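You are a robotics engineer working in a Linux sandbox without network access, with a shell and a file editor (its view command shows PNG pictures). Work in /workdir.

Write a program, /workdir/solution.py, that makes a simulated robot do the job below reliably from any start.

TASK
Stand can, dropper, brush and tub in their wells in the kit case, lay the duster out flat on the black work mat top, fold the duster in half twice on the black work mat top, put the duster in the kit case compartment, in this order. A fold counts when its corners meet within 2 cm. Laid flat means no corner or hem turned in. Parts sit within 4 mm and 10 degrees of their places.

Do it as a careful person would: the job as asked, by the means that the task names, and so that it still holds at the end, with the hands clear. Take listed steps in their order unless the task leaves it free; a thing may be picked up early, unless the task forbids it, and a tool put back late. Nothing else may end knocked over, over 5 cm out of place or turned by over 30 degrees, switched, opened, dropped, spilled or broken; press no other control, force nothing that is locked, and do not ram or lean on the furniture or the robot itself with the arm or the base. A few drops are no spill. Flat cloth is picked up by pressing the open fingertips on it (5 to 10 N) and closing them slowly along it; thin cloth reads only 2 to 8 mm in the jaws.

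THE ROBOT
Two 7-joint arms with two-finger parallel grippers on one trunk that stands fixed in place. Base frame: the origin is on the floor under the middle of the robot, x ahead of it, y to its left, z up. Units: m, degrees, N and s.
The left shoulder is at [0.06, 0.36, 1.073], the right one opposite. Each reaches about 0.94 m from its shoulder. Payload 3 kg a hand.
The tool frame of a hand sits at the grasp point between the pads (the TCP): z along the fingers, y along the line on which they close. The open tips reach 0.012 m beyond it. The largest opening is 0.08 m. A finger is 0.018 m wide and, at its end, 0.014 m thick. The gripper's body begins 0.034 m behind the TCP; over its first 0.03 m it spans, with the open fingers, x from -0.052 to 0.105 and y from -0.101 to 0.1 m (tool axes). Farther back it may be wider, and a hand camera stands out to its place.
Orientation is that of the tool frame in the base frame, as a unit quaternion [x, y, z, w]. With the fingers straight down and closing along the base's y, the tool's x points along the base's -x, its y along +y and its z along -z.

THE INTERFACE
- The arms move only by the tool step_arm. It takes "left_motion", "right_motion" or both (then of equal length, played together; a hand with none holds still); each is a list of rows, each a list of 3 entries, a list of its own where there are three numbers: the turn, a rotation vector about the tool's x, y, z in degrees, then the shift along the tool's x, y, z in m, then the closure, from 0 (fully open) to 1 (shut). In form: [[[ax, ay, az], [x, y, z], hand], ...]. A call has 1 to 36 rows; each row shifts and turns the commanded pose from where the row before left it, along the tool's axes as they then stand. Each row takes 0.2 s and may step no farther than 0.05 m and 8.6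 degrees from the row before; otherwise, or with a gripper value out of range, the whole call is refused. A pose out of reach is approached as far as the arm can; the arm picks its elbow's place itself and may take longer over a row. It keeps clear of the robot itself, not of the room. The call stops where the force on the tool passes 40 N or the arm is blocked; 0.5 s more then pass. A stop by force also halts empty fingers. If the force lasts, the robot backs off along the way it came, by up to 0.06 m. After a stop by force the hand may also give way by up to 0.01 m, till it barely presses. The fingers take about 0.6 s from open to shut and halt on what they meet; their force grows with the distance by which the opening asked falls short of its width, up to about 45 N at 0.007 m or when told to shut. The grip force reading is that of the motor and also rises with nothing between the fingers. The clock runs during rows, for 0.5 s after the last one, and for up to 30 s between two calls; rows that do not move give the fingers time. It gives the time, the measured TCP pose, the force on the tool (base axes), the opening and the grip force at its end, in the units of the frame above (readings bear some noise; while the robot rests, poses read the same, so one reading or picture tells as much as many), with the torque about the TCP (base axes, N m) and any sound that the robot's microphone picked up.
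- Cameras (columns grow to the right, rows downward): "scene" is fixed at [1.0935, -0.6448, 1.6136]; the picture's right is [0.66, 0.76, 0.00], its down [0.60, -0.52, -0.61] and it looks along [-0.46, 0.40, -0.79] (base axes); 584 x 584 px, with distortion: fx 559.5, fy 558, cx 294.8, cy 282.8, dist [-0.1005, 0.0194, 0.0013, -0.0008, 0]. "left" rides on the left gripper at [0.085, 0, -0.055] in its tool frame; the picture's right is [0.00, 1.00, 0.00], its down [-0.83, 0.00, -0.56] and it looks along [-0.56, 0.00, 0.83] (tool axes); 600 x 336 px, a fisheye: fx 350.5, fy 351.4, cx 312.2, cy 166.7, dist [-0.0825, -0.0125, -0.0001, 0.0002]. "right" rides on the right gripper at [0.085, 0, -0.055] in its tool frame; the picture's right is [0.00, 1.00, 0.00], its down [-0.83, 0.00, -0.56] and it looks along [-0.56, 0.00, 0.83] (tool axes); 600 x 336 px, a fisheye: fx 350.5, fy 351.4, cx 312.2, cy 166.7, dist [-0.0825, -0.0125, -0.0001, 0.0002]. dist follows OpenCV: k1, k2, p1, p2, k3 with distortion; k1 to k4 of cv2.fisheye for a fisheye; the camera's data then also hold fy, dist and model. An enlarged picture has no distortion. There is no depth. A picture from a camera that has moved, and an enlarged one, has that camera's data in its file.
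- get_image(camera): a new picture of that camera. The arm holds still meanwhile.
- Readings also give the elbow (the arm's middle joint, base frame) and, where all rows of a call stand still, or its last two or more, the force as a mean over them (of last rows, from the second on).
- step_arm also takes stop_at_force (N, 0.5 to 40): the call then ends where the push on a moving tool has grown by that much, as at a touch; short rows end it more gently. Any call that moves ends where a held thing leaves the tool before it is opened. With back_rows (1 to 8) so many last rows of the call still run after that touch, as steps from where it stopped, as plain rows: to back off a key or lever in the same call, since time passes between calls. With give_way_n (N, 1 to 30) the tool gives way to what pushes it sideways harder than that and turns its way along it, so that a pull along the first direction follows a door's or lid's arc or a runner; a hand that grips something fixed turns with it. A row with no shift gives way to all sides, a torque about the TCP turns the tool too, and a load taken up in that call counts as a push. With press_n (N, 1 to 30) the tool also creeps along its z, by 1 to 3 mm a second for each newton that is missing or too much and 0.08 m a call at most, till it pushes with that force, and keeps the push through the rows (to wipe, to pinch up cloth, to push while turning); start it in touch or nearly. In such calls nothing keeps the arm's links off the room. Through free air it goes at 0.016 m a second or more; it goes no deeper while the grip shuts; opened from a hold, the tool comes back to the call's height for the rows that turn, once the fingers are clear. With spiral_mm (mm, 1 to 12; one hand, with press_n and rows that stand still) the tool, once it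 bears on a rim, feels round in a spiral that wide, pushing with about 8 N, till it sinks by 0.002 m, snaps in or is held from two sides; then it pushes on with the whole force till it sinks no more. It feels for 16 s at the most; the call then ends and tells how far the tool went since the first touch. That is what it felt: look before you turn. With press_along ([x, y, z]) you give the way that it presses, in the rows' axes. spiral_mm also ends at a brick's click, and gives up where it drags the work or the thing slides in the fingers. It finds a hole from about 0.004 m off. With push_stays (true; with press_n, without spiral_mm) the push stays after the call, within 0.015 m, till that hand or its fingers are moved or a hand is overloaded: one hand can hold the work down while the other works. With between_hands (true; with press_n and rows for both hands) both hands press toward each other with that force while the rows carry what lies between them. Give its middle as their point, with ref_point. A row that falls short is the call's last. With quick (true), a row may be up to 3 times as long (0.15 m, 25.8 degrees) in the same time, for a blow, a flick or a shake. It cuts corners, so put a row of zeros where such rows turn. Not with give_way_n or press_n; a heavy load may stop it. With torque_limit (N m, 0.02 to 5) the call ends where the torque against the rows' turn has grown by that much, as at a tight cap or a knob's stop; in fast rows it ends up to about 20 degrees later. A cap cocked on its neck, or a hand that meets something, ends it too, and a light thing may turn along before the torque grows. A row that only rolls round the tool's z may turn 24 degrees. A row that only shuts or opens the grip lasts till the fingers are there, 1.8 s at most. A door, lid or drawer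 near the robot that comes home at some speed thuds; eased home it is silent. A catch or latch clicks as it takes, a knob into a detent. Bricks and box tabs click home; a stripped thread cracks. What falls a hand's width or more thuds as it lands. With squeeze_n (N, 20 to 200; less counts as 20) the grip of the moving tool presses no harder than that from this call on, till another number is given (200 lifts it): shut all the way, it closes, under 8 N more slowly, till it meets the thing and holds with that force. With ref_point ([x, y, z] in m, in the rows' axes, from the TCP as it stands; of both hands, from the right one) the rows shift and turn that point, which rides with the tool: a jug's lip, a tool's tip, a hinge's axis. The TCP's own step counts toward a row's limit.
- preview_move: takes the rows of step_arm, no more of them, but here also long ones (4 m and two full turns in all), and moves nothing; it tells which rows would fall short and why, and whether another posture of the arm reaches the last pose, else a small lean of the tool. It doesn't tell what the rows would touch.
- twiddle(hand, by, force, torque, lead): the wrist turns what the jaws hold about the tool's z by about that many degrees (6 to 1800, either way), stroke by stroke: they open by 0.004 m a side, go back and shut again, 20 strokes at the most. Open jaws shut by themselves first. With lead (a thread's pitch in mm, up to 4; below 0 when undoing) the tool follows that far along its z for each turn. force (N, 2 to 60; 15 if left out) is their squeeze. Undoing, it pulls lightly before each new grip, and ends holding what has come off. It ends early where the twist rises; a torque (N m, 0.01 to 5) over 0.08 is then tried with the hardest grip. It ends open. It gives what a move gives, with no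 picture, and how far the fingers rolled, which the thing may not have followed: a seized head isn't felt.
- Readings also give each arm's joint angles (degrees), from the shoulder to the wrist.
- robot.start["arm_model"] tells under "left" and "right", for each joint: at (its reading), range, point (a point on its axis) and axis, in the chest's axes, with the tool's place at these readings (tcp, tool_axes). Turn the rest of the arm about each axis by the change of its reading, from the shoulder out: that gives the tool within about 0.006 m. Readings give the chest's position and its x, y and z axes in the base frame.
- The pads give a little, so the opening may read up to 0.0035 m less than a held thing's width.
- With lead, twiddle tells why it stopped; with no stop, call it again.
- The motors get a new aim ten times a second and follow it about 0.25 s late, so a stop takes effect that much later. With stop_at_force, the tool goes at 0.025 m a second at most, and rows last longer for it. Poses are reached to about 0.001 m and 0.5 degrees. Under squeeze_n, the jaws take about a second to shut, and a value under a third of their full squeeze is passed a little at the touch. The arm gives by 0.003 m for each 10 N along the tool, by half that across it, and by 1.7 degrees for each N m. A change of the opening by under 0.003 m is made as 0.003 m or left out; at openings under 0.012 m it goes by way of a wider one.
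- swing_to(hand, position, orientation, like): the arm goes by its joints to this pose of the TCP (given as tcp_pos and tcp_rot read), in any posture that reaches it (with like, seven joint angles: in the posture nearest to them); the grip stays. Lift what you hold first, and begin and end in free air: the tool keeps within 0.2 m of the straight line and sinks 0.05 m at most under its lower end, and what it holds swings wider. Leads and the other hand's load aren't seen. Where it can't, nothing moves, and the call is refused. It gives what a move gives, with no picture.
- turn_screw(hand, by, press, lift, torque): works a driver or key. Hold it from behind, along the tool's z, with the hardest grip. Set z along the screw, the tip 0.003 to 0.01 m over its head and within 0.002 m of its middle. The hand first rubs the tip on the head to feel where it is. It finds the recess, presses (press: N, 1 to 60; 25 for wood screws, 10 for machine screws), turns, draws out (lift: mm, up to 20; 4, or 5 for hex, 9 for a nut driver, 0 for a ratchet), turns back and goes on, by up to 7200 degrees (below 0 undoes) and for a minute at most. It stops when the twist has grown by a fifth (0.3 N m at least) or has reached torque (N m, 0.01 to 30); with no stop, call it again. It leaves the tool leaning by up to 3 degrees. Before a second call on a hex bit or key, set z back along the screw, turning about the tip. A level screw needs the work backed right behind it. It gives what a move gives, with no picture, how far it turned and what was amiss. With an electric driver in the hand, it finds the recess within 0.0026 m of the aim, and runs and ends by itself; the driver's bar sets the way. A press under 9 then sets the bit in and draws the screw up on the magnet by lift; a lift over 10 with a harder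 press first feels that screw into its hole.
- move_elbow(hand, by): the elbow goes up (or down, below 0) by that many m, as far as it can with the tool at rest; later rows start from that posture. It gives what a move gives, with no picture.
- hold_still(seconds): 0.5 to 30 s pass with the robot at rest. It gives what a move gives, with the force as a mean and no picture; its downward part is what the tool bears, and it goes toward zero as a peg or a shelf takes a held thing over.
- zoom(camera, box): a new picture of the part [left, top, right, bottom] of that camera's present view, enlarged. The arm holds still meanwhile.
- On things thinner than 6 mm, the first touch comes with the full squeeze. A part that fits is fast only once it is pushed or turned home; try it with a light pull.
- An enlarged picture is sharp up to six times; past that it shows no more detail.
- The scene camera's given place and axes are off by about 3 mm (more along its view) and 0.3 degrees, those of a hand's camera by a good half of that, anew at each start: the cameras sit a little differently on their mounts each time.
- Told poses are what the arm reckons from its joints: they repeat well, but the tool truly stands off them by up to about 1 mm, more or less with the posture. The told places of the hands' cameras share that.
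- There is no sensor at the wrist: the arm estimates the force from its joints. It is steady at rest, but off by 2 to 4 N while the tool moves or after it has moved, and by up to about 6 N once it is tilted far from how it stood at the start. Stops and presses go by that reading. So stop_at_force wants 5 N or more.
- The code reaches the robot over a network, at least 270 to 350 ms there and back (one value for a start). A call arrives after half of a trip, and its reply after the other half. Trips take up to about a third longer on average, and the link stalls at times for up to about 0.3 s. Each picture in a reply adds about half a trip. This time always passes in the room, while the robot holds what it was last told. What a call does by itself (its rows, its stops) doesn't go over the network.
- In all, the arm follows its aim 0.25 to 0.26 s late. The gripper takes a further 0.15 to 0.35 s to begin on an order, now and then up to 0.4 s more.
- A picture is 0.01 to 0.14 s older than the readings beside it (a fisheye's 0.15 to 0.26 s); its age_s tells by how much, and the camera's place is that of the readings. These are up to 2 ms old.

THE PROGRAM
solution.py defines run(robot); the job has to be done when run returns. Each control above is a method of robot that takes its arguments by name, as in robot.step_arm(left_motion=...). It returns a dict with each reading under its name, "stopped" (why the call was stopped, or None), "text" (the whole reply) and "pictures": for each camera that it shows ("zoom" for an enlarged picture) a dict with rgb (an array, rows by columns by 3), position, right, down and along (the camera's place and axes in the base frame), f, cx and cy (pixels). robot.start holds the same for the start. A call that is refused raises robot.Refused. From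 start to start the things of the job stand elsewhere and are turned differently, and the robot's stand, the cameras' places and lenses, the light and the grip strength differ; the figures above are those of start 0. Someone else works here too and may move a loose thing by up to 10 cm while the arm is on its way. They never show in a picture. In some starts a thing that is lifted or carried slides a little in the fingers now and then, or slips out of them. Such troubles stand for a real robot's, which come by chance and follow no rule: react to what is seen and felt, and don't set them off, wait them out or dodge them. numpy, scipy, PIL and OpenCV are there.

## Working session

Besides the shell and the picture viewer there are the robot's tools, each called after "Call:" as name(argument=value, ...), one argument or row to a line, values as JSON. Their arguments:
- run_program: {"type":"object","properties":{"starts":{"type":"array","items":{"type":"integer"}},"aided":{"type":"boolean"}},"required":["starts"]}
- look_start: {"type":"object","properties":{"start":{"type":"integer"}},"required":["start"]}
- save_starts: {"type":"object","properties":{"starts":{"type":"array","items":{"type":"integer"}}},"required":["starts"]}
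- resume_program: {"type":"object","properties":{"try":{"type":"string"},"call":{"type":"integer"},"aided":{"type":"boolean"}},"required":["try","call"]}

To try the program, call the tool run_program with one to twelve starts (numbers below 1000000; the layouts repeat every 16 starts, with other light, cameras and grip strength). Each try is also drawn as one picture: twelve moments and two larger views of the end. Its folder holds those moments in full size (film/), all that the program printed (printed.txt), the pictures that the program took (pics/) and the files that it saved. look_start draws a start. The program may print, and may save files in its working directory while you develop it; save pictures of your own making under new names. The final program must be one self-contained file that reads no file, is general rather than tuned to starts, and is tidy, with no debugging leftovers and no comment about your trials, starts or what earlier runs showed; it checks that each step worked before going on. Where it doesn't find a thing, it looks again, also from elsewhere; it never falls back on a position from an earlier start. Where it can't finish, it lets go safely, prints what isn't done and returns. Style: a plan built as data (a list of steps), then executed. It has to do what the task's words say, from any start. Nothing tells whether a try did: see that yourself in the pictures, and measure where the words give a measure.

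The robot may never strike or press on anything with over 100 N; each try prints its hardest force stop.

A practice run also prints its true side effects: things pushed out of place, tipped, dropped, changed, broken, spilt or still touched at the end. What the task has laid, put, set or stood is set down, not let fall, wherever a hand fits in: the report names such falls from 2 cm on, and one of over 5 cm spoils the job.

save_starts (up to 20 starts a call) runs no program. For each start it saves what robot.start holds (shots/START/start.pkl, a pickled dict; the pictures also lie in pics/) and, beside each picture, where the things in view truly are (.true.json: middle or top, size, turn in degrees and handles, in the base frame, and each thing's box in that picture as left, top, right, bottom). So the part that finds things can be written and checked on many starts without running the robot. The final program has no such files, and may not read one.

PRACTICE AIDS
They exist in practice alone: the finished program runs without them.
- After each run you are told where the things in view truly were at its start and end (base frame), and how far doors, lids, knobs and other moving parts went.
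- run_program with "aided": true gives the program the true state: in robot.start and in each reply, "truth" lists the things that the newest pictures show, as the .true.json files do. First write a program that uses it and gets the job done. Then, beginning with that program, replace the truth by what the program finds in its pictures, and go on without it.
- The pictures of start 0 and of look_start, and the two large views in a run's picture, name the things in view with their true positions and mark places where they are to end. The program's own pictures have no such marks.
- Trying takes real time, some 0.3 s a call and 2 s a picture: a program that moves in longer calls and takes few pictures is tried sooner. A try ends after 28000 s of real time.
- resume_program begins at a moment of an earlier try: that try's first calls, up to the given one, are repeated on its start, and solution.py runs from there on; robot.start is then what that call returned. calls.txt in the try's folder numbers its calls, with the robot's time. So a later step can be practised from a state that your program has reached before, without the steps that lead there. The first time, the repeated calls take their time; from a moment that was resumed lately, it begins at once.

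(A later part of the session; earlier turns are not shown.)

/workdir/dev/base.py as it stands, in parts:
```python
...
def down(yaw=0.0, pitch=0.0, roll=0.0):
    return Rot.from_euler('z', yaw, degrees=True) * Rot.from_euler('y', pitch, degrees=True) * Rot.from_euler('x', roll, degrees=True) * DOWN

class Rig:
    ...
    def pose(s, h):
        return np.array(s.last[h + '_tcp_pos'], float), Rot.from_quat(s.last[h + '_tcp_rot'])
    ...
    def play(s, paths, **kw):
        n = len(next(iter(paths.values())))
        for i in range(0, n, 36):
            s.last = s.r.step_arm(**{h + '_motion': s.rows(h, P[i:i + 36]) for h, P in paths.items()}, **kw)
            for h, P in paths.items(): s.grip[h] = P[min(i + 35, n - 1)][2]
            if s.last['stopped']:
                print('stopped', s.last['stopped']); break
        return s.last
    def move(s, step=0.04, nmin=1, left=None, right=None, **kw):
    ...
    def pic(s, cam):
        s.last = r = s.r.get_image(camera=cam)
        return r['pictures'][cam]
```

Call:
run_program(
  starts=[0],
  aided=true,
)

```text
start 0: the program crashed; ended at 5 s after 5 calls; force stops 0; side effects: none; picture: runs/002_start0/film.png
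truly, at the start (base frame, m): spray can middle [0.677, -0.42, 0.794], turned 55.0 degrees; oil dropper middle [0.837, -0.4, 0.777], turned 15.0 degrees; dusting brush middle [0.759, -0.408, 0.785], turned 17.0 degrees; swab tub middle [0.906, -0.482, 0.779], turned 120.0 degrees; duster middle [0.677, 0.079, 0.756], its own corners [[0.595, 0.172, 0.746], [0.572, -0.01, 0.745], [0.782, -0.013, 0.745], [0.787, 0.168, 0.745]], 54% lying open; black work mat top top [0.73, -0.195, 0.742], turned -90.0 degrees; kit case compartment top [0.675, -0.567, 0.744], turned -90.0 degrees; rag dish middle [0.68, 0.079, 0.751], turned -91.0 degrees; new battery middle [0.62, 0.238, 0.771], turned -82.0 degrees; thick lens middle [0.718, 0.31, 0.85], turned -90.0 degrees; reflector cup middle [0.718, 0.31, 0.833], turned -90.0 degrees; lantern head middle [0.718, 0.31, 0.825], turned -90.0 degrees; lantern body middle [0.718, 0.31, 0.769], turned -90.0 degrees; scrap tray middle [0.862, 0.21, 0.755], turned -90.0 degrees
truly, at the end (base frame, m): spray can middle [0.677, -0.42, 0.794], turned 55.0 degrees; oil dropper middle [0.837, -0.4, 0.777], turned 15.0 degrees; dusting brush middle [0.759, -0.408, 0.785], turned 17.0 degrees; swab tub middle [0.906, -0.482, 0.779], turned 120.0 degrees; duster middle [0.677, 0.079, 0.756], its own corners [[0.595, 0.172, 0.746], [0.572, -0.01, 0.745], [0.782, -0.013, 0.745], [0.787, 0.168, 0.745]], 54% lying open; black work mat top top [0.73, -0.195, 0.742], turned -90.0 degrees; kit case compartment top [0.675, -0.567, 0.744], turned -90.0 degrees; rag dish middle [0.68, 0.079, 0.751], turned -91.0 degrees; kit case middle [0.71, -0.567, 0.757], turned -90.0 degrees; new battery middle [0.62, 0.238, 0.771], turned -82.0 degrees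; thick lens middle [0.718, 0.31, 0.85], turned -90.0 degrees; reflector cup middle [0.718, 0.31, 0.833], turned -90.0 degrees; lantern head middle [0.718, 0.31, 0.825], turned -90.0 degrees; lantern body middle [0.718, 0.31, 0.769], turned -90.0 degrees; scrap tray middle [0.862, 0.21, 0.755], turned -90.0 degrees; dead battery middle [0.85, 0.42, 0.771], turned -90.0 degrees
rn head', 'centre': [0.718, 0.31, 0.825], 'size': [0.057, 0.057, 0.072], 'yaw': -90.0, 'tilt': 0, 'foot_top_z': [0.788, 0.861]}, {'name': 'lantern body', 'centre': [0.718, 0.31, 0.769], 'size': [0.084, 0.084, 0.058], 'yaw': -90.0, 'tilt': 0, 'foot_top_z': [0.74, 0.798]}, {'name': 'scrap tray', 'centre': [0.862, 0.21, 0.755], 'size': [0.12, 0.1, 0.03], 'yaw': -90.0, 'tilt': 0, 'foot_top_z': [0.74, 0.77]}]
clock: 2.7
left_tcp_pos: [0.647, 0.079, 0.9303]
left_tcp_rot: [-0.001, 0.991, 0.001, -0.131]
left_wrist_force: [-0.3, -0.9, -2.0]
left_wrist_torque: [-0.1, 0.05, -0.12]
left_width: 0.08
left_gripper_force: 0.0
left_joint angles: [20.3, 34.3, 4.5, 88.2, 3.8, 71.4, 22.8]
left_elbow: [0.289, 0.269, 1.2882]
right_tcp_pos: [0.7247, -0.5167, 0.9497]
right_tcp_rot: [0.002, 0.991, 0.001, -0.131]
right_wrist_force: [-1.8, -0.5, -0.8]
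right_wrist_torque: [0.08, -0.17, 0.02]
right_width: 0.08
right_gripper_force: 0.0
right_joint angles: [-12.0, 40.4, -0.5, 74.8, -2.8, 79.6, -11.4]
right_elbow: [0.3219, -0.4161, 1.26]
left joints allow a turn about the tool's z of: [260.0, -100.0]
right joints allow a turn about the tool's z of: [140.0, -210.0]
chest position: [0.0001, -0.0003, 1.0731]
chest axes: [[1.0, 0.0001, -0.0001], [-0.0001, 1.0, 0.0001], [0.0001, -0.0001, 1.0]]
dict_keys(['stopped', 'text', 'clock', 'left_tcp_pos', 'left_tcp_rot', 'left_wrist_force', 'left_wrist_torque', 'left_width', 'left_gripper_force', 'left_joint angles', 'left_elbow', 'right_tcp_pos', 'right_tcp_rot', 'right_wrist_force', 'right_wrist_torque', 'right_width', 'right_gripper_force', 'right_joint angles', 'right_elbow', "left joints allow a turn about the tool's z of", "right joints allow a turn about the tool's z of", 'chest position', 'chest axes', 'truth', 'pictures']) dict_keys([])
taken dict_keys(['stopped', 'text', 'taken', 'truth', 'pictures'])
1.50 times; it has an f, cx and cy of its own {'position': array([0.5791, 0.0799, 1.006 ]), 'right': array([-0.0027,  1.    ,  0.0012]), 'down': array([0.9446, 0.0021, 0.3281]), 'along': array([ 0.3281,  0.0019, -0.9446]), 'f': 525.0, 'cx': 305.0, 'cy': 273.8, 'age_s': 0.227} (600, 600, 3)
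Traceback (most recent call last):
  File "solution.py", line 58, in run
    b = T['duster']['box']
        ~~~~~~~~~~~^^^^^^^
KeyError: 'box'
```

```bash
cd /workdir; ls -R runs/002_start0; cat runs/002_start0/calls.txt
```

```text
runs/002_start0:
calls.txt
film
film.png
pics
printed.txt
solution.py

runs/002_start0/film:
00_0s.png
01_0s.png
02_0s.png
03_0s.png
04_0s.png
05_0s.png
06_5s.png
07_5s.png
08_5s.png
09_5s.png
10_5s.png
11_5s.png

runs/002_start0/pics:
000_left.json
000_left.png
000_right.json
000_right.png
000_scene.json
000_scene.png
002_left.json
002_left.png
003_right.json
003_right.png
004_zoom.json
004_zoom.png
005_zoom.json
005_zoom.png
1 2.7 s step_arm
2 3.0 s get_image
3 3.5 s get_image
4 4.2 s zoom
5 4.7 s zoom
```

View /workdir/runs/002_start0/pics/004_zoom.png

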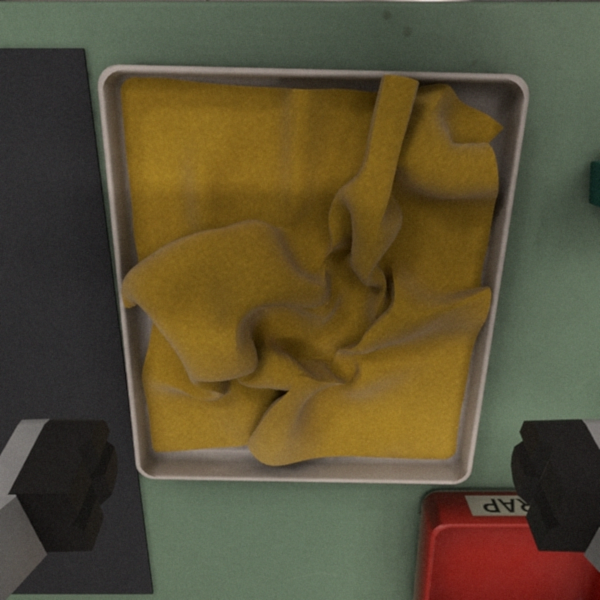

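View /workdir/runs/002_start0/pics/005_zoom.png

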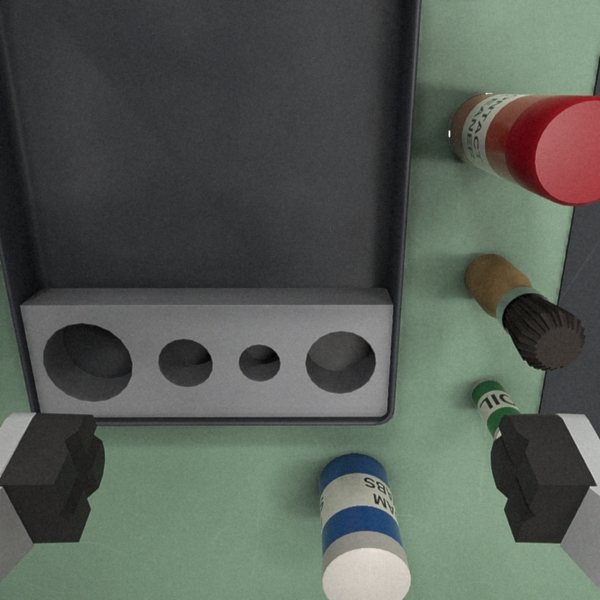

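View /workdir/runs/002_start0/film.png

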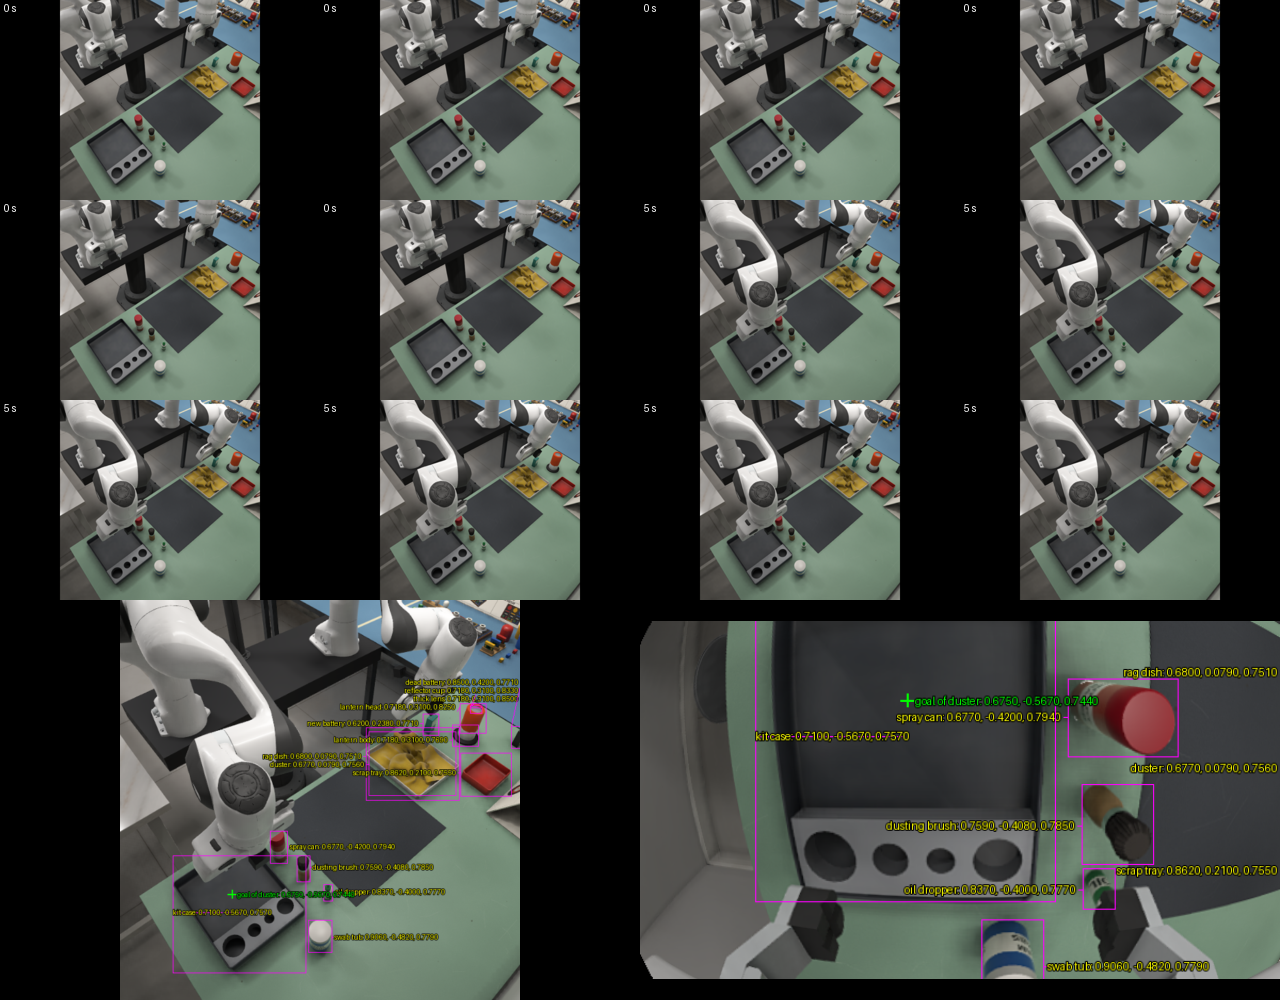

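```bash
cd /workdir; cat >> dev/base.py <<'EOF'

def project(cam, P):
    P = np.atleast_2d(np.asarray(P, float)) - cam['position']
    x, y, z = P @ cam['right'], P @ cam['down'], P @ cam['along']
    z = np.maximum(z, 1e-6)
    a, b = x / z, y / z
    k = cam.get('dist')
    if k is not None:
        r2 = a * a + b * b
        if cam.get('model') == 'fisheye':
            r = np.sqrt(r2) + 1e-12; t = np.arctan(r); t2 = t * t
            s = t * (1 + t2 * (k[0] + t2 * (k[1] + t2 * (k[2] + t2 * k[3])))) / r
            a, b = a * s, b * s
        else:
            s = 1 + r2 * (k[0] + r2 * (k[1] + r2 * k[4]))
            a, b = (a * s + 2 * k[2] * a * b + k[3] * (r2 + 2 * a * a), b * s + k[2] * (r2 + 2 * b * b) + 2 * k[3] * a * b)
    return np.stack([cam['cx'] + cam['f'] * a, cam['cy'] + cam.get('fy', cam['f']) * b], -1)

def zoom_at(robot, name, cam, P, rad):
    c = project(cam, P)[0]
    r = cam['f'] * rad / np.linalg.norm(np.asarray(P) - cam['position'])
    H, W = cam['rgb'].shape[:2]
    r = min(r, H / 2, W / 2)
    c = np.clip(c, r, [W - r, H - r])
    return robot.zoom(camera=name, box=[int(c[0] - r), int(c[1] - r), int(c[0] + r), int(c[1] + r)])['pictures']['zoom']
Rig.pic = lambda s, cam: s.r.get_image(camera=cam)['pictures'][cam]
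EOF
cat dev/base.py > solution.py; cat >> solution.py <<'EOF'
import time
def run(robot):
    g = Rig(robot)
    T = {t['name']: t for t in robot.start['truth']}
    S = robot.start['pictures']['scene']
    print(time.time())
    for n in ['spray can','oil dropper','dusting brush','swab tub']:
        z = zoom_at(robot, 'scene', S, T[n]['centre'], 0.07)
        print({k:v for k,v in z.items() if k!='rgb'}, z['rgb'].shape)
    print(time.time())
    P = [0.68,-0.35,0.98]
    g.move(right=(P, down(0)), left=([0.5,0.3,1.0], down(0)))
    zoom_at(robot, 'scene', S, np.add(P,[0,0,0.04]), 0.14)
    print(time.time())
    g.move(right=(P, down(90)))
    print(time.time())
    zoom_at(robot, 'scene', S, np.add(P,[0,0,0.04]), 0.14)
    g.move(right=(P, down(90,0,-60)))
    zoom_at(robot, 'scene', S, np.add(P,[0,0,0.04]), 0.14)
    print(time.time(), g.last['text'])
    g.move(right=(P, down(90)))
    g.move(right=(P, down(0,0,60)))
    zoom_at(robot, 'scene', S, np.add(P,[0,0,0.04]), 0.14)
    print(time.time(), g.last['text'])
    print(robot.preview_move(right_motion=[[[0,0,0],[-0.3,0,0],0]]))
EOF
```

```text
(no output)
```

Call:
run_program(
  starts=[2],
  aided=true,
)

```text
start 2: the program ran to its end; ended at 20 s after 14 calls; force stops 0; side effects: none; picture: runs/003_start2/film.png
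truly, at the start (base frame, m): spray can middle [0.912, -0.381, 0.794], turned 56.0 degrees; oil dropper middle [0.584, -0.354, 0.777], turned -126.0 degrees; dusting brush middle [0.648, -0.38, 0.785], turned 71.0 degrees; swab tub middle [0.821, -0.34, 0.779], turned -124.0 degrees; duster middle [0.682, 0.126, 0.756], its own corners [[0.601, 0.22, 0.746], [0.575, 0.038, 0.745], [0.785, 0.032, 0.745], [0.793, 0.213, 0.745]], 53% lying open; black work mat top top [0.73, -0.145, 0.742], turned -90.0 degrees; kit case compartment top [0.675, -0.517, 0.744], turned -90.0 degrees; rag dish middle [0.685, 0.125, 0.751], turned -92.0 degrees; new battery middle [0.62, 0.288, 0.771], turned -82.0 degrees; thick lens middle [0.718, 0.36, 0.85], turned -90.0 degrees; reflector cup middle [0.718, 0.36, 0.833], turned -90.0 degrees; lantern head middle [0.718, 0.36, 0.825], turned -90.0 degrees; scrap tray middle [0.862, 0.26, 0.755], turned -90.0 degrees; lantern body middle [0.718, 0.36, 0.769], turned -90.0 degrees; kit case middle [0.71, -0.517, 0.757], turned -90.0 degrees
truly, at the end (base frame, m): spray can middle [0.912, -0.381, 0.794], turned 56.0 degrees; oil dropper middle [0.584, -0.354, 0.777], turned -126.0 degrees; dusting brush middle [0.648, -0.38, 0.785], turned 71.0 degrees; swab tub middle [0.821, -0.34, 0.779], turned -124.0 degrees; duster middle [0.682, 0.126, 0.756], its own corners [[0.601, 0.22, 0.746], [0.575, 0.038, 0.745], [0.785, 0.032, 0.745], [0.793, 0.213, 0.745]], 53% lying open; black work mat top top [0.73, -0.145, 0.742], turned -90.0 degrees; kit case compartment top [0.675, -0.517, 0.744], turned -90.0 degrees; new battery middle [0.62, 0.288, 0.771], turned -82.0 degrees; thick lens middle [0.718, 0.36, 0.85], turned -90.0 degrees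; reflector cup middle [0.718, 0.36, 0.833], turned -90.0 degrees; lantern head middle [0.718, 0.36, 0.825], turned -90.0 degrees; kit case middle [0.71, -0.517, 0.757], turned -90.0 degrees; lantern body middle [0.718, 0.36, 0.769], turned -90.0 degrees; rag dish middle [0.685, 0.125, 0.751], turned -92.0 degrees; scrap tray middle [0.862, 0.26, 0.755], turned -90.0 degrees
1 (row 1: the arm is stretched; short by 0.132 m and 0.0 degrees; no clear posture reaches the last pose from here)', 'right hand would fall short': 'row 1 (row 1: the arm is stretched; short by 0.132 m and 0.0 degrees; no clear posture reaches the last pose from here)', 'truth': [{'name': 'spray can', 'centre': [0.912, -0.381, 0.794], 'size': [0.037, 0.037, 0.108], 'yaw': 56.0, 'tilt': 0, 'foot_top_z': [0.74, 0.848]}, {'name': 'oil dropper', 'centre': [0.584, -0.354, 0.777], 'size': [0.021, 0.021, 0.074], 'yaw': -126.0, 'tilt': 0, 'foot_top_z': [0.74, 0.814]}, {'name': 'dusting brush', 'centre': [0.648, -0.38, 0.785], 'size': [0.028, 0.028, 0.091], 'yaw': 71.0, 'tilt': 0, 'foot_top_z': [0.74, 0.831]}, {'name': 'swab tub', 'centre': [0.821, -0.34, 0.779], 'size': [0.047, 0.047, 0.078], 'yaw': -124.0, 'tilt': 0, 'foot_top_z': [0.74, 0.818]}, {'name': 'duster', 'centre': [0.682, 0.126, 0.756], 'corners': [[0.785, 0.032, 0.745], [0.793, 0.213, 0.745], [0.601, 0.22, 0.746], [0.575, 0.038, 0.745]], 'top_z': 0.79, 'own_corners': [[0.601, 0.22, 0.746], [0.575, 0.038, 0.745], [0.785, 0.032, 0.745], [0.793, 0.213, 0.745]], 'lies_open': 0.53}, {'name': 'black work mat top', 'top': [0.73, -0.145, 0.742], 'size': [0.336, 0.336], 'yaw': -90.0}, {'name': 'kit case compartment', 'top': [0.675, -0.517, 0.744], 'size': [0.198, 0.176], 'yaw': -90.0}, {'name': 'new battery', 'centre': [0.62, 0.288, 0.771], 'size': [0.035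, 0.022, 0.062], 'yaw': -82.0, 'tilt': 0, 'foot_top_z': [0.74, 0.802]}, {'name': 'thick lens', 'centre': [0.718, 0.36, 0.85], 'size': [0.041, 0.041, 0.013], 'yaw': -90.0, 'tilt': 0, 'foot_top_z': [0.844, 0.857]}, {'name': 'reflector cup', 'centre': [0.718, 0.36, 0.833], 'size': [0.047, 0.047, 0.03], 'yaw': -90.0, 'tilt': 0, 'foot_top_z': [0.818, 0.848]}, {'name': 'lantern head', 'centre': [0.718, 0.36, 0.825], 'size': [0.057, 0.057, 0.072], 'yaw': -90.0, 'tilt': 0, 'foot_top_z': [0.788, 0.861]}, {'name': 'kit case', 'centre': [0.71, -0.517, 0.757], 'size': [0.206, 0.256, 0.034], 'yaw': -90.0, 'tilt': 0, 'foot_top_z': [0.74, 0.774]}, {'name': 'lantern body', 'centre': [0.718, 0.36, 0.769], 'size': [0.084, 0.084, 0.058], 'yaw': -90.0, 'tilt': 0, 'foot_top_z': [0.74, 0.798]}, {'name': 'rag dish', 'centre': [0.685, 0.125, 0.751], 'size': [0.19, 0.22, 0.022], 'yaw': -92.0, 'tilt': 0, 'foot_top_z': [0.74, 0.762]}, {'name': 'scrap tray', 'centre': [0.862, 0.26, 0.755], 'size': [0.12, 0.1, 0.03], 'yaw': -90.0, 'tilt': 0, 'foot_top_z': [0.74, 0.77]}], 'pictures': {}}
```

```bash
cd /workdir; cat > dev/mont.py <<'EOF'
import sys
from PIL import Image, ImageDraw
import os
out, cols, size = sys.argv[1], int(sys.argv[2]), int(sys.argv[3])
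fs = sys.argv[4:]
ims=[Image.open(f).convert('RGB') for f in fs]
ims=[i.resize((size, int(size*i.height/i.width)), Image.LANCZOS) for i in ims]
h=max(i.height for i in ims)
m=Image.new('RGB',(cols*size,h*((len(ims)+cols-1)//cols)))
for k,i in enumerate(ims):
    ImageDraw.Draw(i).text((3,3),os.path.basename(fs[k])[:-4],fill=(255,0,255))
    m.paste(i,((k%cols)*size,(k//cols)*h))
m.save(out)
EOF
cut -c1-300 runs/003_start2/printed.txt | grep -v -E "^(left|chest)" | head -40; cat runs/003_start2/calls.txt; cd runs/003_start2/pics; ls *zoom.png; python3 ../../../dev/mont.py /tmp/a.png 4 350 $(ls *zoom.png | head -4);  python3 ../../../dev/mont.py /tmp/b.png 2 584 $(ls *zoom.png | tail -4)
```

```text
1798353781.015899
{'position': array([ 0.6525, -0.9488,  1.4342]), 'right': array([ 0.9988, -0.0494,  0.    ]), 'down': array([-0.0329, -0.666 , -0.7452]), 'along': array([ 0.0368,  0.7443, -0.6668]), 'f': 3607.6, 'cx': -676.0, 'cy': -86.2, 'age_s': 0.105} (584, 584, 3)
{'position': array([ 0.6525, -0.9488,  1.4342]), 'right': array([ 0.9988, -0.0494,  0.    ]), 'down': array([-0.0329, -0.666 , -0.7452]), 'along': array([ 0.0368,  0.7443, -0.6668]), 'f': 3642.5, 'cx': 702.5, 'cy': -104.9, 'age_s': 0.1} (584, 584, 3)
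{'position': array([ 0.6525, -0.9488,  1.4342]), 'right': array([ 0.9988, -0.0494,  0.    ]), 'down': array([-0.0329, -0.666 , -0.7452]), 'along': array([ 0.0368,  0.7443, -0.6668]), 'f': 3596.2, 'cx': 434.1, 'cy': -148.7, 'age_s': 0.094} (584, 584, 3)
{'position': array([ 0.6525, -0.9488,  1.4342]), 'right': array([ 0.9988, -0.0494,  0.    ]), 'down': array([-0.0329, -0.666 , -0.7452]), 'along': array([ 0.0368,  0.7443, -0.6668]), 'f': 3763.8, 'cx': -286.6, 'cy': -30.3, 'age_s': 0.088} (584, 584, 3)
1798353784.2326205
1798353786.3647995
1798353787.7480543
1798353791.856581 clock: 12.6
right_tcp_pos: [0.6797, -0.3497, 0.9808]
right_tcp_rot: [-0.611, 0.613, -0.357, 0.351]
right_wrist_force: [0.6, -0.8, -1.5]
right_wrist_torque: [0.03, -0.15, 0.17]
right_width: 0.0799
right_gripper_force: 0.0
right_joint angles: [-79.4, 52.2, 79.9, 129.2, -143.0, 34.4, 9.4]
right_elbow: [0.187, -0.5992, 1.255]
right joints allow a turn about the tool's z of: [140.0, -270.0]
1798353795.991616 clock: 19.0
right_tcp_pos: [0.6793, -0.3505, 0.9801]
right_tcp_rot: [0.0, 0.866, 0.499, 0.003]
right_wrist_force: [1.9, -0.7, -2.6]
right_wrist_torque: [0.26, 0.47, 0.36]
right_width: 0.0799
right_gripper_force: 0.1
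right_joint angles: [-73.0, 64.4, 75.5, 105.9, -1.9, 58.2, -5.9]
right_elbow: [0.2221, -0.6179, 1.1912]
right joints allow a turn about the tool's z of: [150.0, -220.0]
{'stopped': None, 'text': 'right hand would fall short: row 1 (row 1: the arm is stretched; short by 0.132 m and 0.0 degrees; no clear posture reaches the last pose from here)', 'right hand would fall short': 'row 1 (row 1: the arm is stretched; short by 0.132 m and 0.0 degrees; no clear posture rea
1 0.2 s zoom
2 0.7 s zoom
3 1.1 s zoom
4 1.6 s zoom
5 4.3 s step_arm
6 4.6 s zoom
7 8.0 s step_arm
8 8.3 s zoom
9 12.6 s step_arm
10 12.9 s zoom
11 15.4 s step_arm
12 19.0 s step_arm
13 19.3 s zoom
14 19.8 s preview_move
001_zoom.png
002_zoom.png
003_zoom.png
004_zoom.png
006_zoom.png
009_zoom.png
011_zoom.png
015_zoom.png
```

View /tmp/a.png

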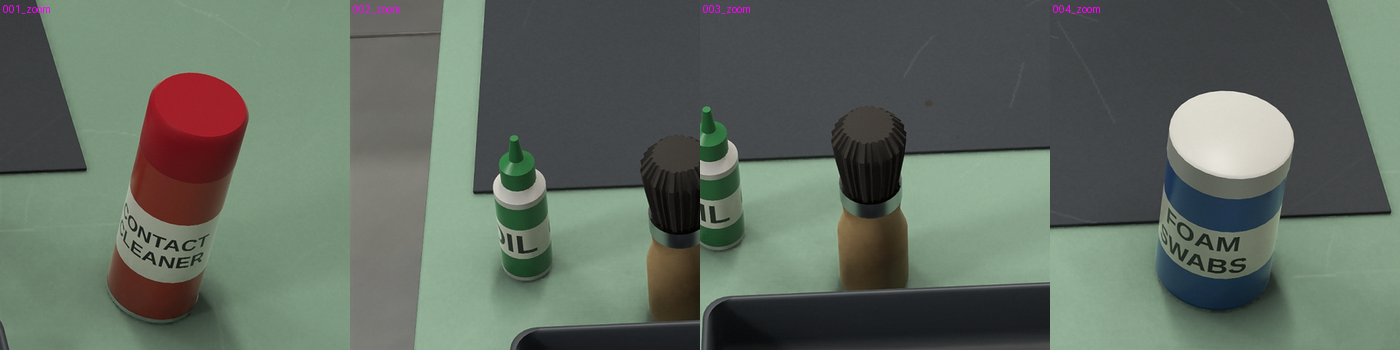

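View /tmp/b.png

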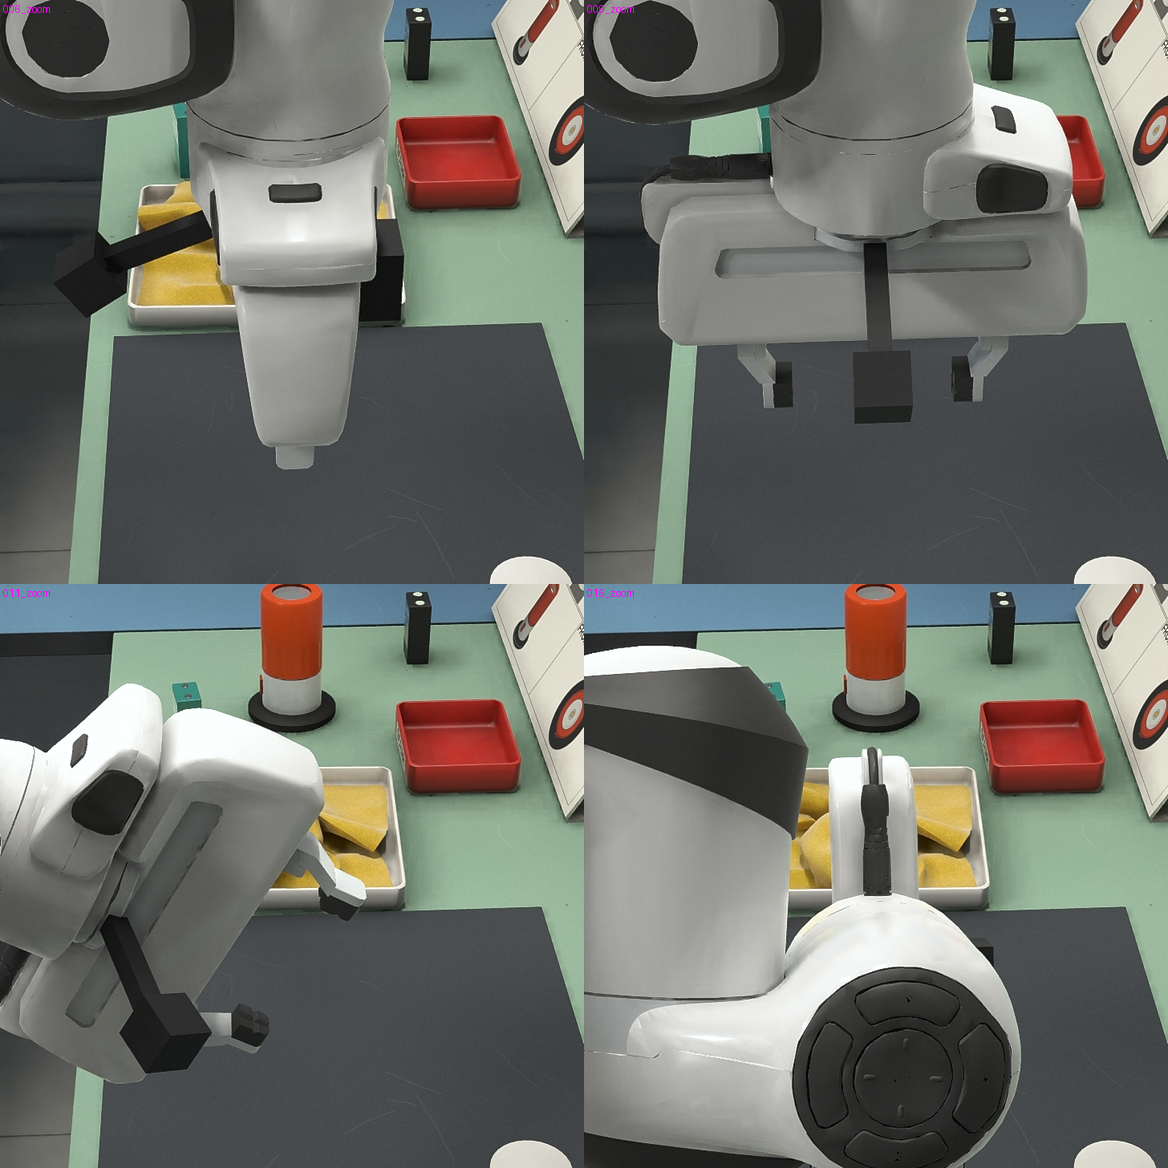

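```bash
cd /workdir; cat > dev/util.py <<'EOF'
import json, numpy as np, cv2, sys
sys.path.insert(0,'/workdir/dev')
from base import project
def load(path):
    path = path.replace('.png','')
    c = {k:(np.array(v) if isinstance(v,list) else v) for k,v in json.load(open(path+'.json')).items()}
    c['rgb'] = cv2.imread(path+'.png')[:,:,::-1].copy()
    return c
def plane(cam, o, u, v, nu, nv, px, grid=0.01):
    U,V = np.meshgrid(np.arange(nu)*px, np.arange(nv)*px)
    P = np.array(o)+U[...,None]*np.array(u)+V[...,None]*np.array(v)
    q = project(cam,P.reshape(-1,3)).reshape(nv,nu,2).astype(np.float32)
    im = cv2.remap(cam['rgb'],q[...,0],q[...,1],cv2.INTER_LINEAR)
    if grid:
        s=int(round(grid/px)); im[::s,::3]=(255,0,255); im[::3,::s]=(255,0,255)
    return im
def save(p,im): cv2.imwrite(p,np.ascontiguousarray(im[:,:,::-1]))
EOF
cd dev; python3 -c "
from util import *
ims=[]
for i,p in zip([1,2,3,4],[(0.912,-0.381),(0.584,-0.354),(0.648,-0.38),(0.821,-0.34)]):
    c=load(f'../runs/003_start2/pics/00{i}_zoom')
    d=np.array([p[0],p[1],0])-c['position']; d[2]=0; d/=np.linalg.norm(d); u=np.array([d[1],-d[0],0])
    ims.append(plane(c,np.array([*p,0.87])-0.03*u,u,[0,0,-1],300,750,0.0002))
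save('/tmp/a.png',np.hstack(ims))
c=load('../runs/002_start0/pics/005_zoom')
save('/tmp/b.png',np.vstack([plane(c,[0.76,-0.68,z],[0,1,0],[1,0,0],1150,450,0.0002) for z in (0.77,0.774)]))
"
```

```text
(no output)
```

View /tmp/a.png

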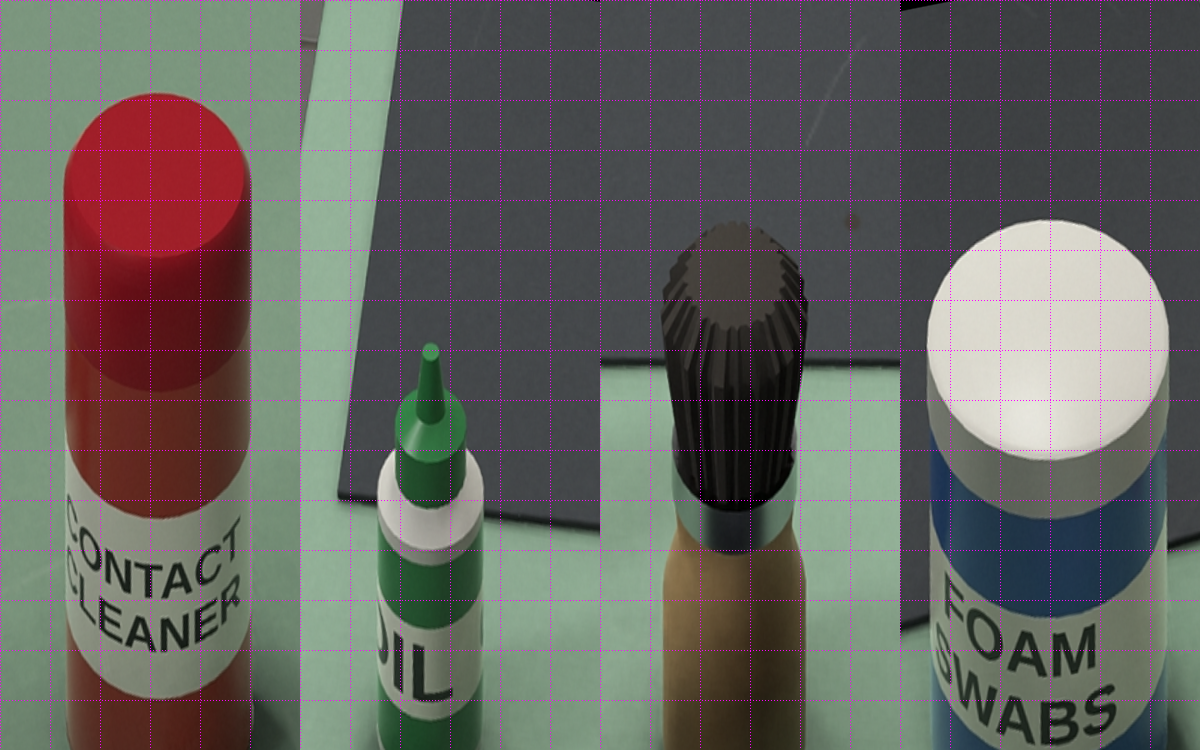

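View /tmp/b.png

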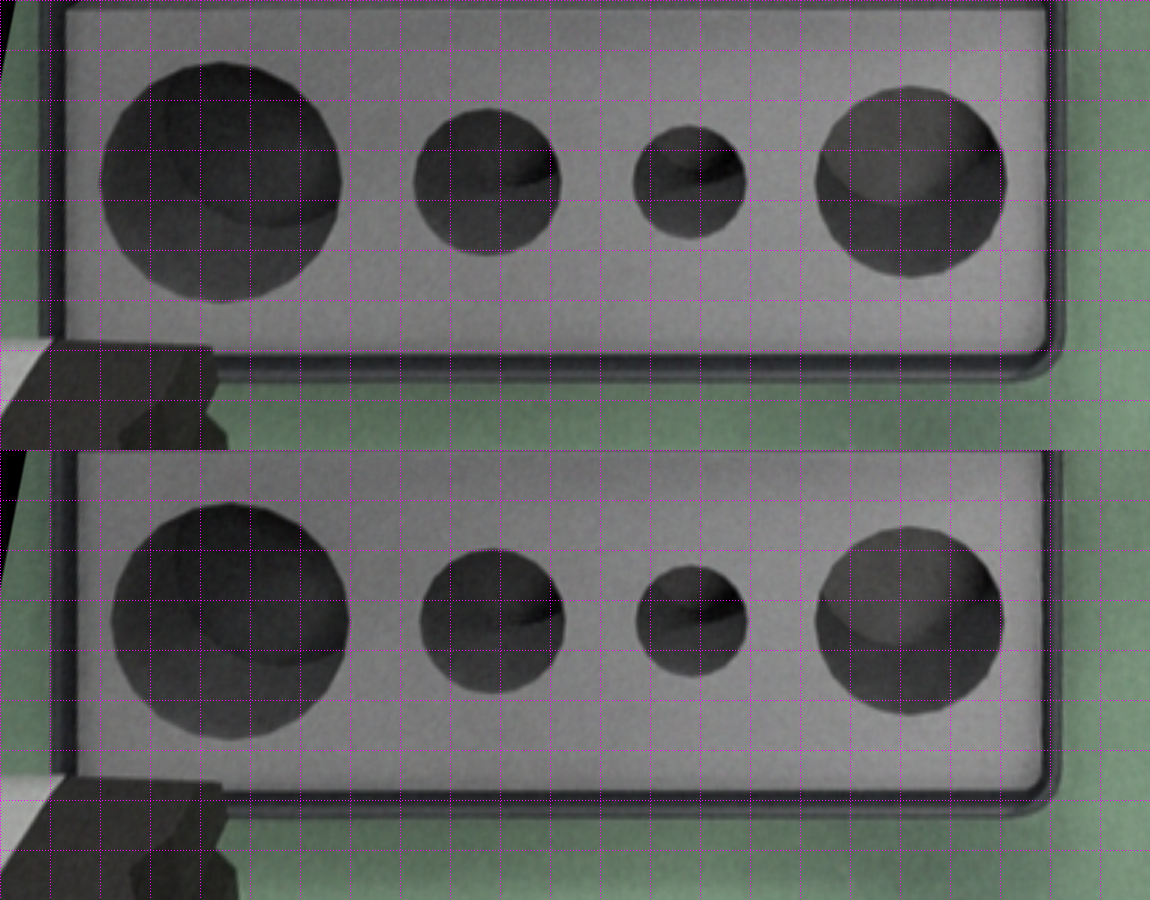

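```bash
cd /workdir; cat >> dev/base.py <<'EOF'

def brief(r, tag=''):
    print(tag, 't', r['clock'], 'stop', r['stopped'], *[f"\n   {h[0]} {r[h+'_tcp_pos']} F {r[h+'_wrist_force']} w {r[h+'_width']} g {r[h+'_gripper_force']}" for h in ('left', 'right')])
def duster(r):
    for t in r.get('truth', []):
        if t['name'] == 'duster':
            print('   duster', t['own_corners'], 'open', t['lies_open'], 'top', t['top_z'], {k: v for k, v in t.items() if k not in ('own_corners', 'lies_open', 'top_z', 'name', 'corners')})
            return np.array(t['own_corners'])
def shot(robot, P, rad):
    S = robot.start['pictures'].get('scene')
    if S is None:
        S = robot.start['pictures']['scene'] = robot.get_image(camera='scene')['pictures']['scene']
    c = project(S, P)[0]
    r = S['f'] * rad / np.linalg.norm(np.asarray(P) - S['position'])
    H, W = S['rgb'].shape[:2]
    r = min(r, H / 2, W / 2)
    c = np.clip(c, r, [W - r, H - r])
    res = robot.zoom(camera='scene', box=[int(c[0] - r), int(c[1] - r), int(c[0] + r), int(c[1] + r)])
    return duster(res)
def cl(w): return 1 - w / 0.08
def pinch(g, h, w, force=7, n=12, end=1.0):
    p, R = g.pose(h)
    brief(g.move(**{h: (p - [0, 0, 0.05], R, cl(w))}, step=0.005, stop_at_force=5), 'touch')
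    p, R = g.pose(h)
    cs = [cl(w)] * 3 + list(np.linspace(cl(w), end, n)) + [end] * 3
    brief(g.play({h: [(p, R, c) for c in cs]}, press_n=force), 'pinch')
EOF
cat dev/base.py > solution.py; cat >> solution.py <<'EOF'
def run(robot):
    g = Rig(robot)
    C = duster(robot.start)
    w = 0.036
    pr = C[1] + [0.036, 0.016, 0.04]
    pl = C[0] + [0.03, -0.016, 0.04]
    brief(g.move(left=([pl[0], pl[1]+0.05, 0.95], down(-90), cl(w)), right=([pr[0], pr[1], 0.9], down(90), cl(w))))
    brief(g.move(right=(pr,)))
    g.pic('right')
    pinch(g, 'right', w)
    g.pic('right')
    shot(robot, [0.65,0.1,0.78], 0.15)
    brief(g.move(right=(g.pose('right')[0]+[0,0,0.04],), step=0.01))
    g.pic('right')
    brief(g.move(left=(pl+[0,0,0.08],)))
    brief(g.move(left=(pl,)))
    g.pic('left')
    pinch(g, 'left', w)
    g.pic('left')
    shot(robot, [0.65,0.1,0.78], 0.15)
    brief(g.move(left=([0.66,0.22,1.07],), right=([0.66,0.02,1.07],), step=0.02))
    shot(robot, [0.65,0.1,0.93], 0.2)
    g.pic('left'); g.pic('right')
EOF
```

```text
(no output)
```

Call:
run_program(
  starts=[13],
  aided=true,
)

```text
start 13: the program ran to its end; ended at 35 s after 20 calls; force stops 0; side effects: ck duster is still touched; picture: runs/004_start13/film.png
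truly, at the start (base frame, m): spray can middle [0.882, -0.387, 0.794], turned -176.0 degrees; oil dropper middle [0.614, -0.378, 0.777], turned 47.0 degrees; dusting brush middle [0.673, -0.355, 0.785], turned -101.0 degrees; swab tub middle [0.764, -0.35, 0.779], turned -75.0 degrees; duster middle [0.667, 0.151, 0.756], its own corners [[0.585, 0.244, 0.746], [0.561, 0.062, 0.745], [0.771, 0.059, 0.745], [0.777, 0.24, 0.745]], 54% lying open; black work mat top top [0.73, -0.145, 0.742], turned -90.0 degrees; kit case compartment top [0.675, -0.517, 0.744], turned -90.0 degrees; rag dish middle [0.67, 0.151, 0.751], turned -91.0 degrees; new battery middle [0.62, 0.288, 0.771], turned -82.0 degrees; thick lens middle [0.718, 0.36, 0.85], turned -90.0 degrees; reflector cup middle [0.718, 0.36, 0.833], turned -90.0 degrees; lantern head middle [0.718, 0.36, 0.825], turned -90.0 degrees; kit case middle [0.71, -0.517, 0.757], turned -90.0 degrees; lantern body middle [0.718, 0.36, 0.769], turned -90.0 degrees; scrap tray middle [0.862, 0.26, 0.755], turned -90.0 degrees
truly, at the end (base frame, m): spray can middle [0.882, -0.387, 0.794], turned -176.0 degrees; oil dropper middle [0.614, -0.378, 0.777], turned 47.0 degrees; dusting brush middle [0.673, -0.355, 0.785], turned -101.0 degrees; swab tub middle [0.764, -0.35, 0.779], turned -75.0 degrees; duster middle [0.663, 0.123, 0.968], its own corners [[0.644, 0.239, 1.008], [0.654, 0.004, 1.03], [0.654, 0.012, 0.838], [0.64, 0.261, 0.877]], 16% lying open; black work mat top top [0.73, -0.145, 0.742], turned -90.0 degrees; kit case compartment top [0.675, -0.517, 0.744], turned -90.0 degrees; thick lens middle [0.718, 0.36, 0.85], turned -90.0 degrees; reflector cup middle [0.718, 0.36, 0.833], turned -90.0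 degrees; lantern head middle [0.718, 0.36, 0.825], turned -90.0 degrees; light puck middle [0.718, 0.36, 0.826], turned -90.0 degrees; new battery middle [0.62, 0.288, 0.771], turned -82.0 degrees; rag dish middle [0.67, 0.151, 0.751], turned -91.0 degrees; lantern body middle [0.718, 0.36, 0.769], turned -90.0 degrees; scrap tray middle [0.862, 0.26, 0.755], turned -90.0 degrees; dead battery middle [0.85, 0.47, 0.771], turned -90.0 degrees
 w 0.0364 g 0.0
 t 4.9 stop None 
   l [0.6143, 0.2785, 0.9506] F [0.7, -1.3, 0.0] w 0.0364 g 0.0 
   r [0.5978, 0.0783, 0.7869] F [-2.4, -0.1, 0.5] w 0.0364 g 0.0
stopped stopped in row 8 (right hand): the force on the tool changed by as much as was asked; the commanded pose now lies on the row's line, as far along as the tool got
touch t 7.7 stop stopped in row 8 (right hand): the force on the tool changed by as much as was asked; the commanded pose now lies on the row's line, as far along as the tool got 
   l [0.6145, 0.2785, 0.9504] F [0.2, -0.8, 0.0] w 0.0364 g 0.0 
   r [0.5987, 0.0771, 0.7583] F [-0.7, 0.3, 1.0] w 0.0364 g 0.1
pinch t 14.3 stop None 
   l [0.6144, 0.2785, 0.9505] F [0.3, -0.8, 0.1] w 0.0364 g 0.1 
   r [0.5986, 0.0785, 0.758] F [-1.2, -0.8, 7.5] w 0.0025 g 23.3
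   duster [[0.585, 0.244, 0.745], [0.576, 0.064, 0.745], [0.772, 0.06, 0.745], [0.778, 0.24, 0.748]] open 0.52 top 0.789 {'centre': [0.667, 0.152, 0.756]}
 t 17.0 stop None 
   l [0.6146, 0.2786, 0.9504] F [0.3, -0.9, 0.0] w 0.0364 g 0.0 
   r [0.5974, 0.0771, 0.7942] F [-0.1, 0.2, -1.9] w 0.0025 g 23.2
 t 18.9 stop None 
   l [0.6148, 0.228, 0.8664] F [-0.3, -0.9, 0.7] w 0.0364 g 0.0 
   r [0.5972, 0.0773, 0.7944] F [-1.3, 0.0, -1.2] w 0.0025 g 23.0
 t 20.3 stop None 
   l [0.6154, 0.2274, 0.7855] F [0.2, -1.6, 0.0] w 0.0364 g 0.0 
   r [0.5974, 0.0773, 0.7944] F [-2.7, 1.0, -1.2] w 0.0025 g 22.9
stopped stopped in row 8 (left hand): the force on the tool changed by as much as was asked; the commanded pose now lies on the row's line, as far along as the tool got
touch t 23.1 stop stopped in row 8 (left hand): the force on the tool changed by as much as was asked; the commanded pose now lies on the row's line, as far along as the tool got 
   l [0.6154, 0.2273, 0.7596] F [0.2, -1.4, 1.1] w 0.0263 g 0.1 
   r [0.5974, 0.0772, 0.7943] F [-2.0, 0.5, -1.0] w 0.0025 g 23.2
pinch t 28.4 stop None 
   l [0.6164, 0.2275, 0.7595] F [0.5, -0.3, 6.5] w 0.0025 g 22.4 
   r [0.5974, 0.0773, 0.7943] F [-2.2, 0.6, -1.0] w 0.0025 g 23.3
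   duster [[0.596, 0.244, 0.746], [0.593, 0.062, 0.754], [0.773, 0.059, 0.745], [0.778, 0.24, 0.745]] open 0.51 top 0.794 {'centre': [0.668, 0.15, 0.758]}
 t 33.3 stop None 
   l [0.6602, 0.2192, 1.0665] F [0.2, -0.7, -0.2] w 0.0025 g 23.2 
   r [0.66, 0.0201, 1.0693] F [-0.3, -0.2, -1.2] w 0.0025 g 22.6
   duster [[0.643, 0.239, 1.008], [0.654, 0.004, 1.03], [0.654, 0.014, 0.838], [0.635, 0.254, 0.876]] open 0.17 top 1.069 {'centre': [0.664, 0.123, 0.968]}
```

```bash
cd /workdir; cat > dev/show.sh <<'EOF'
#!/bin/bash
# show.sh RUN cols size [from] [count] [pattern]
d=$(ls -d /workdir/runs/$1* | head -1)
python3 /workdir/dev/mont.py /tmp/a.png $2 $3 $(ls $d/pics/*${6}*.png | grep -v /000_ | tail -n +${4:-1} | head -${5:-100})
EOF
chmod +x dev/show.sh; dev/show.sh 004 3 500 1 10 zoom; cp /tmp/a.png /tmp/b.png; dev/show.sh 004 3 500 1 10 t.png; python3 dev/mont.py /tmp/a.png 3 500 runs/004*/pics/0[0-9][1-9]_{left,right}.png runs/004*/pics/0[1-9]0_{left,right}.png 2>&1 | tail -1; ls runs/004*/pics/*.png
```

```text
FileNotFoundError: [Errno 2] No such file or directory: 'runs/004*/pics/0[1-9]0_left.png'
runs/004_start13/pics/000_left.png
runs/004_start13/pics/000_right.png
runs/004_start13/pics/000_scene.png
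runs/004_start13/pics/003_right.png
runs/004_start13/pics/008_right.png
runs/004_start13/pics/009_zoom.png
runs/004_start13/pics/011_right.png
runs/004_start13/pics/015_left.png
runs/004_start13/pics/019_left.png
runs/004_start13/pics/020_zoom.png
runs/004_start13/pics/022_zoom.png
runs/004_start13/pics/024_left.png
runs/004_start13/pics/025_right.pngls: cannot access '/workdir/runs/004_start13/pics/*t.png*.png': No such file or directory
Traceback (most recent call last):
  File "/workdir/dev/mont.py", line 8, in <module>
    h=max(i.height for i in ims)
ValueError: max() iterable argument is empty
```

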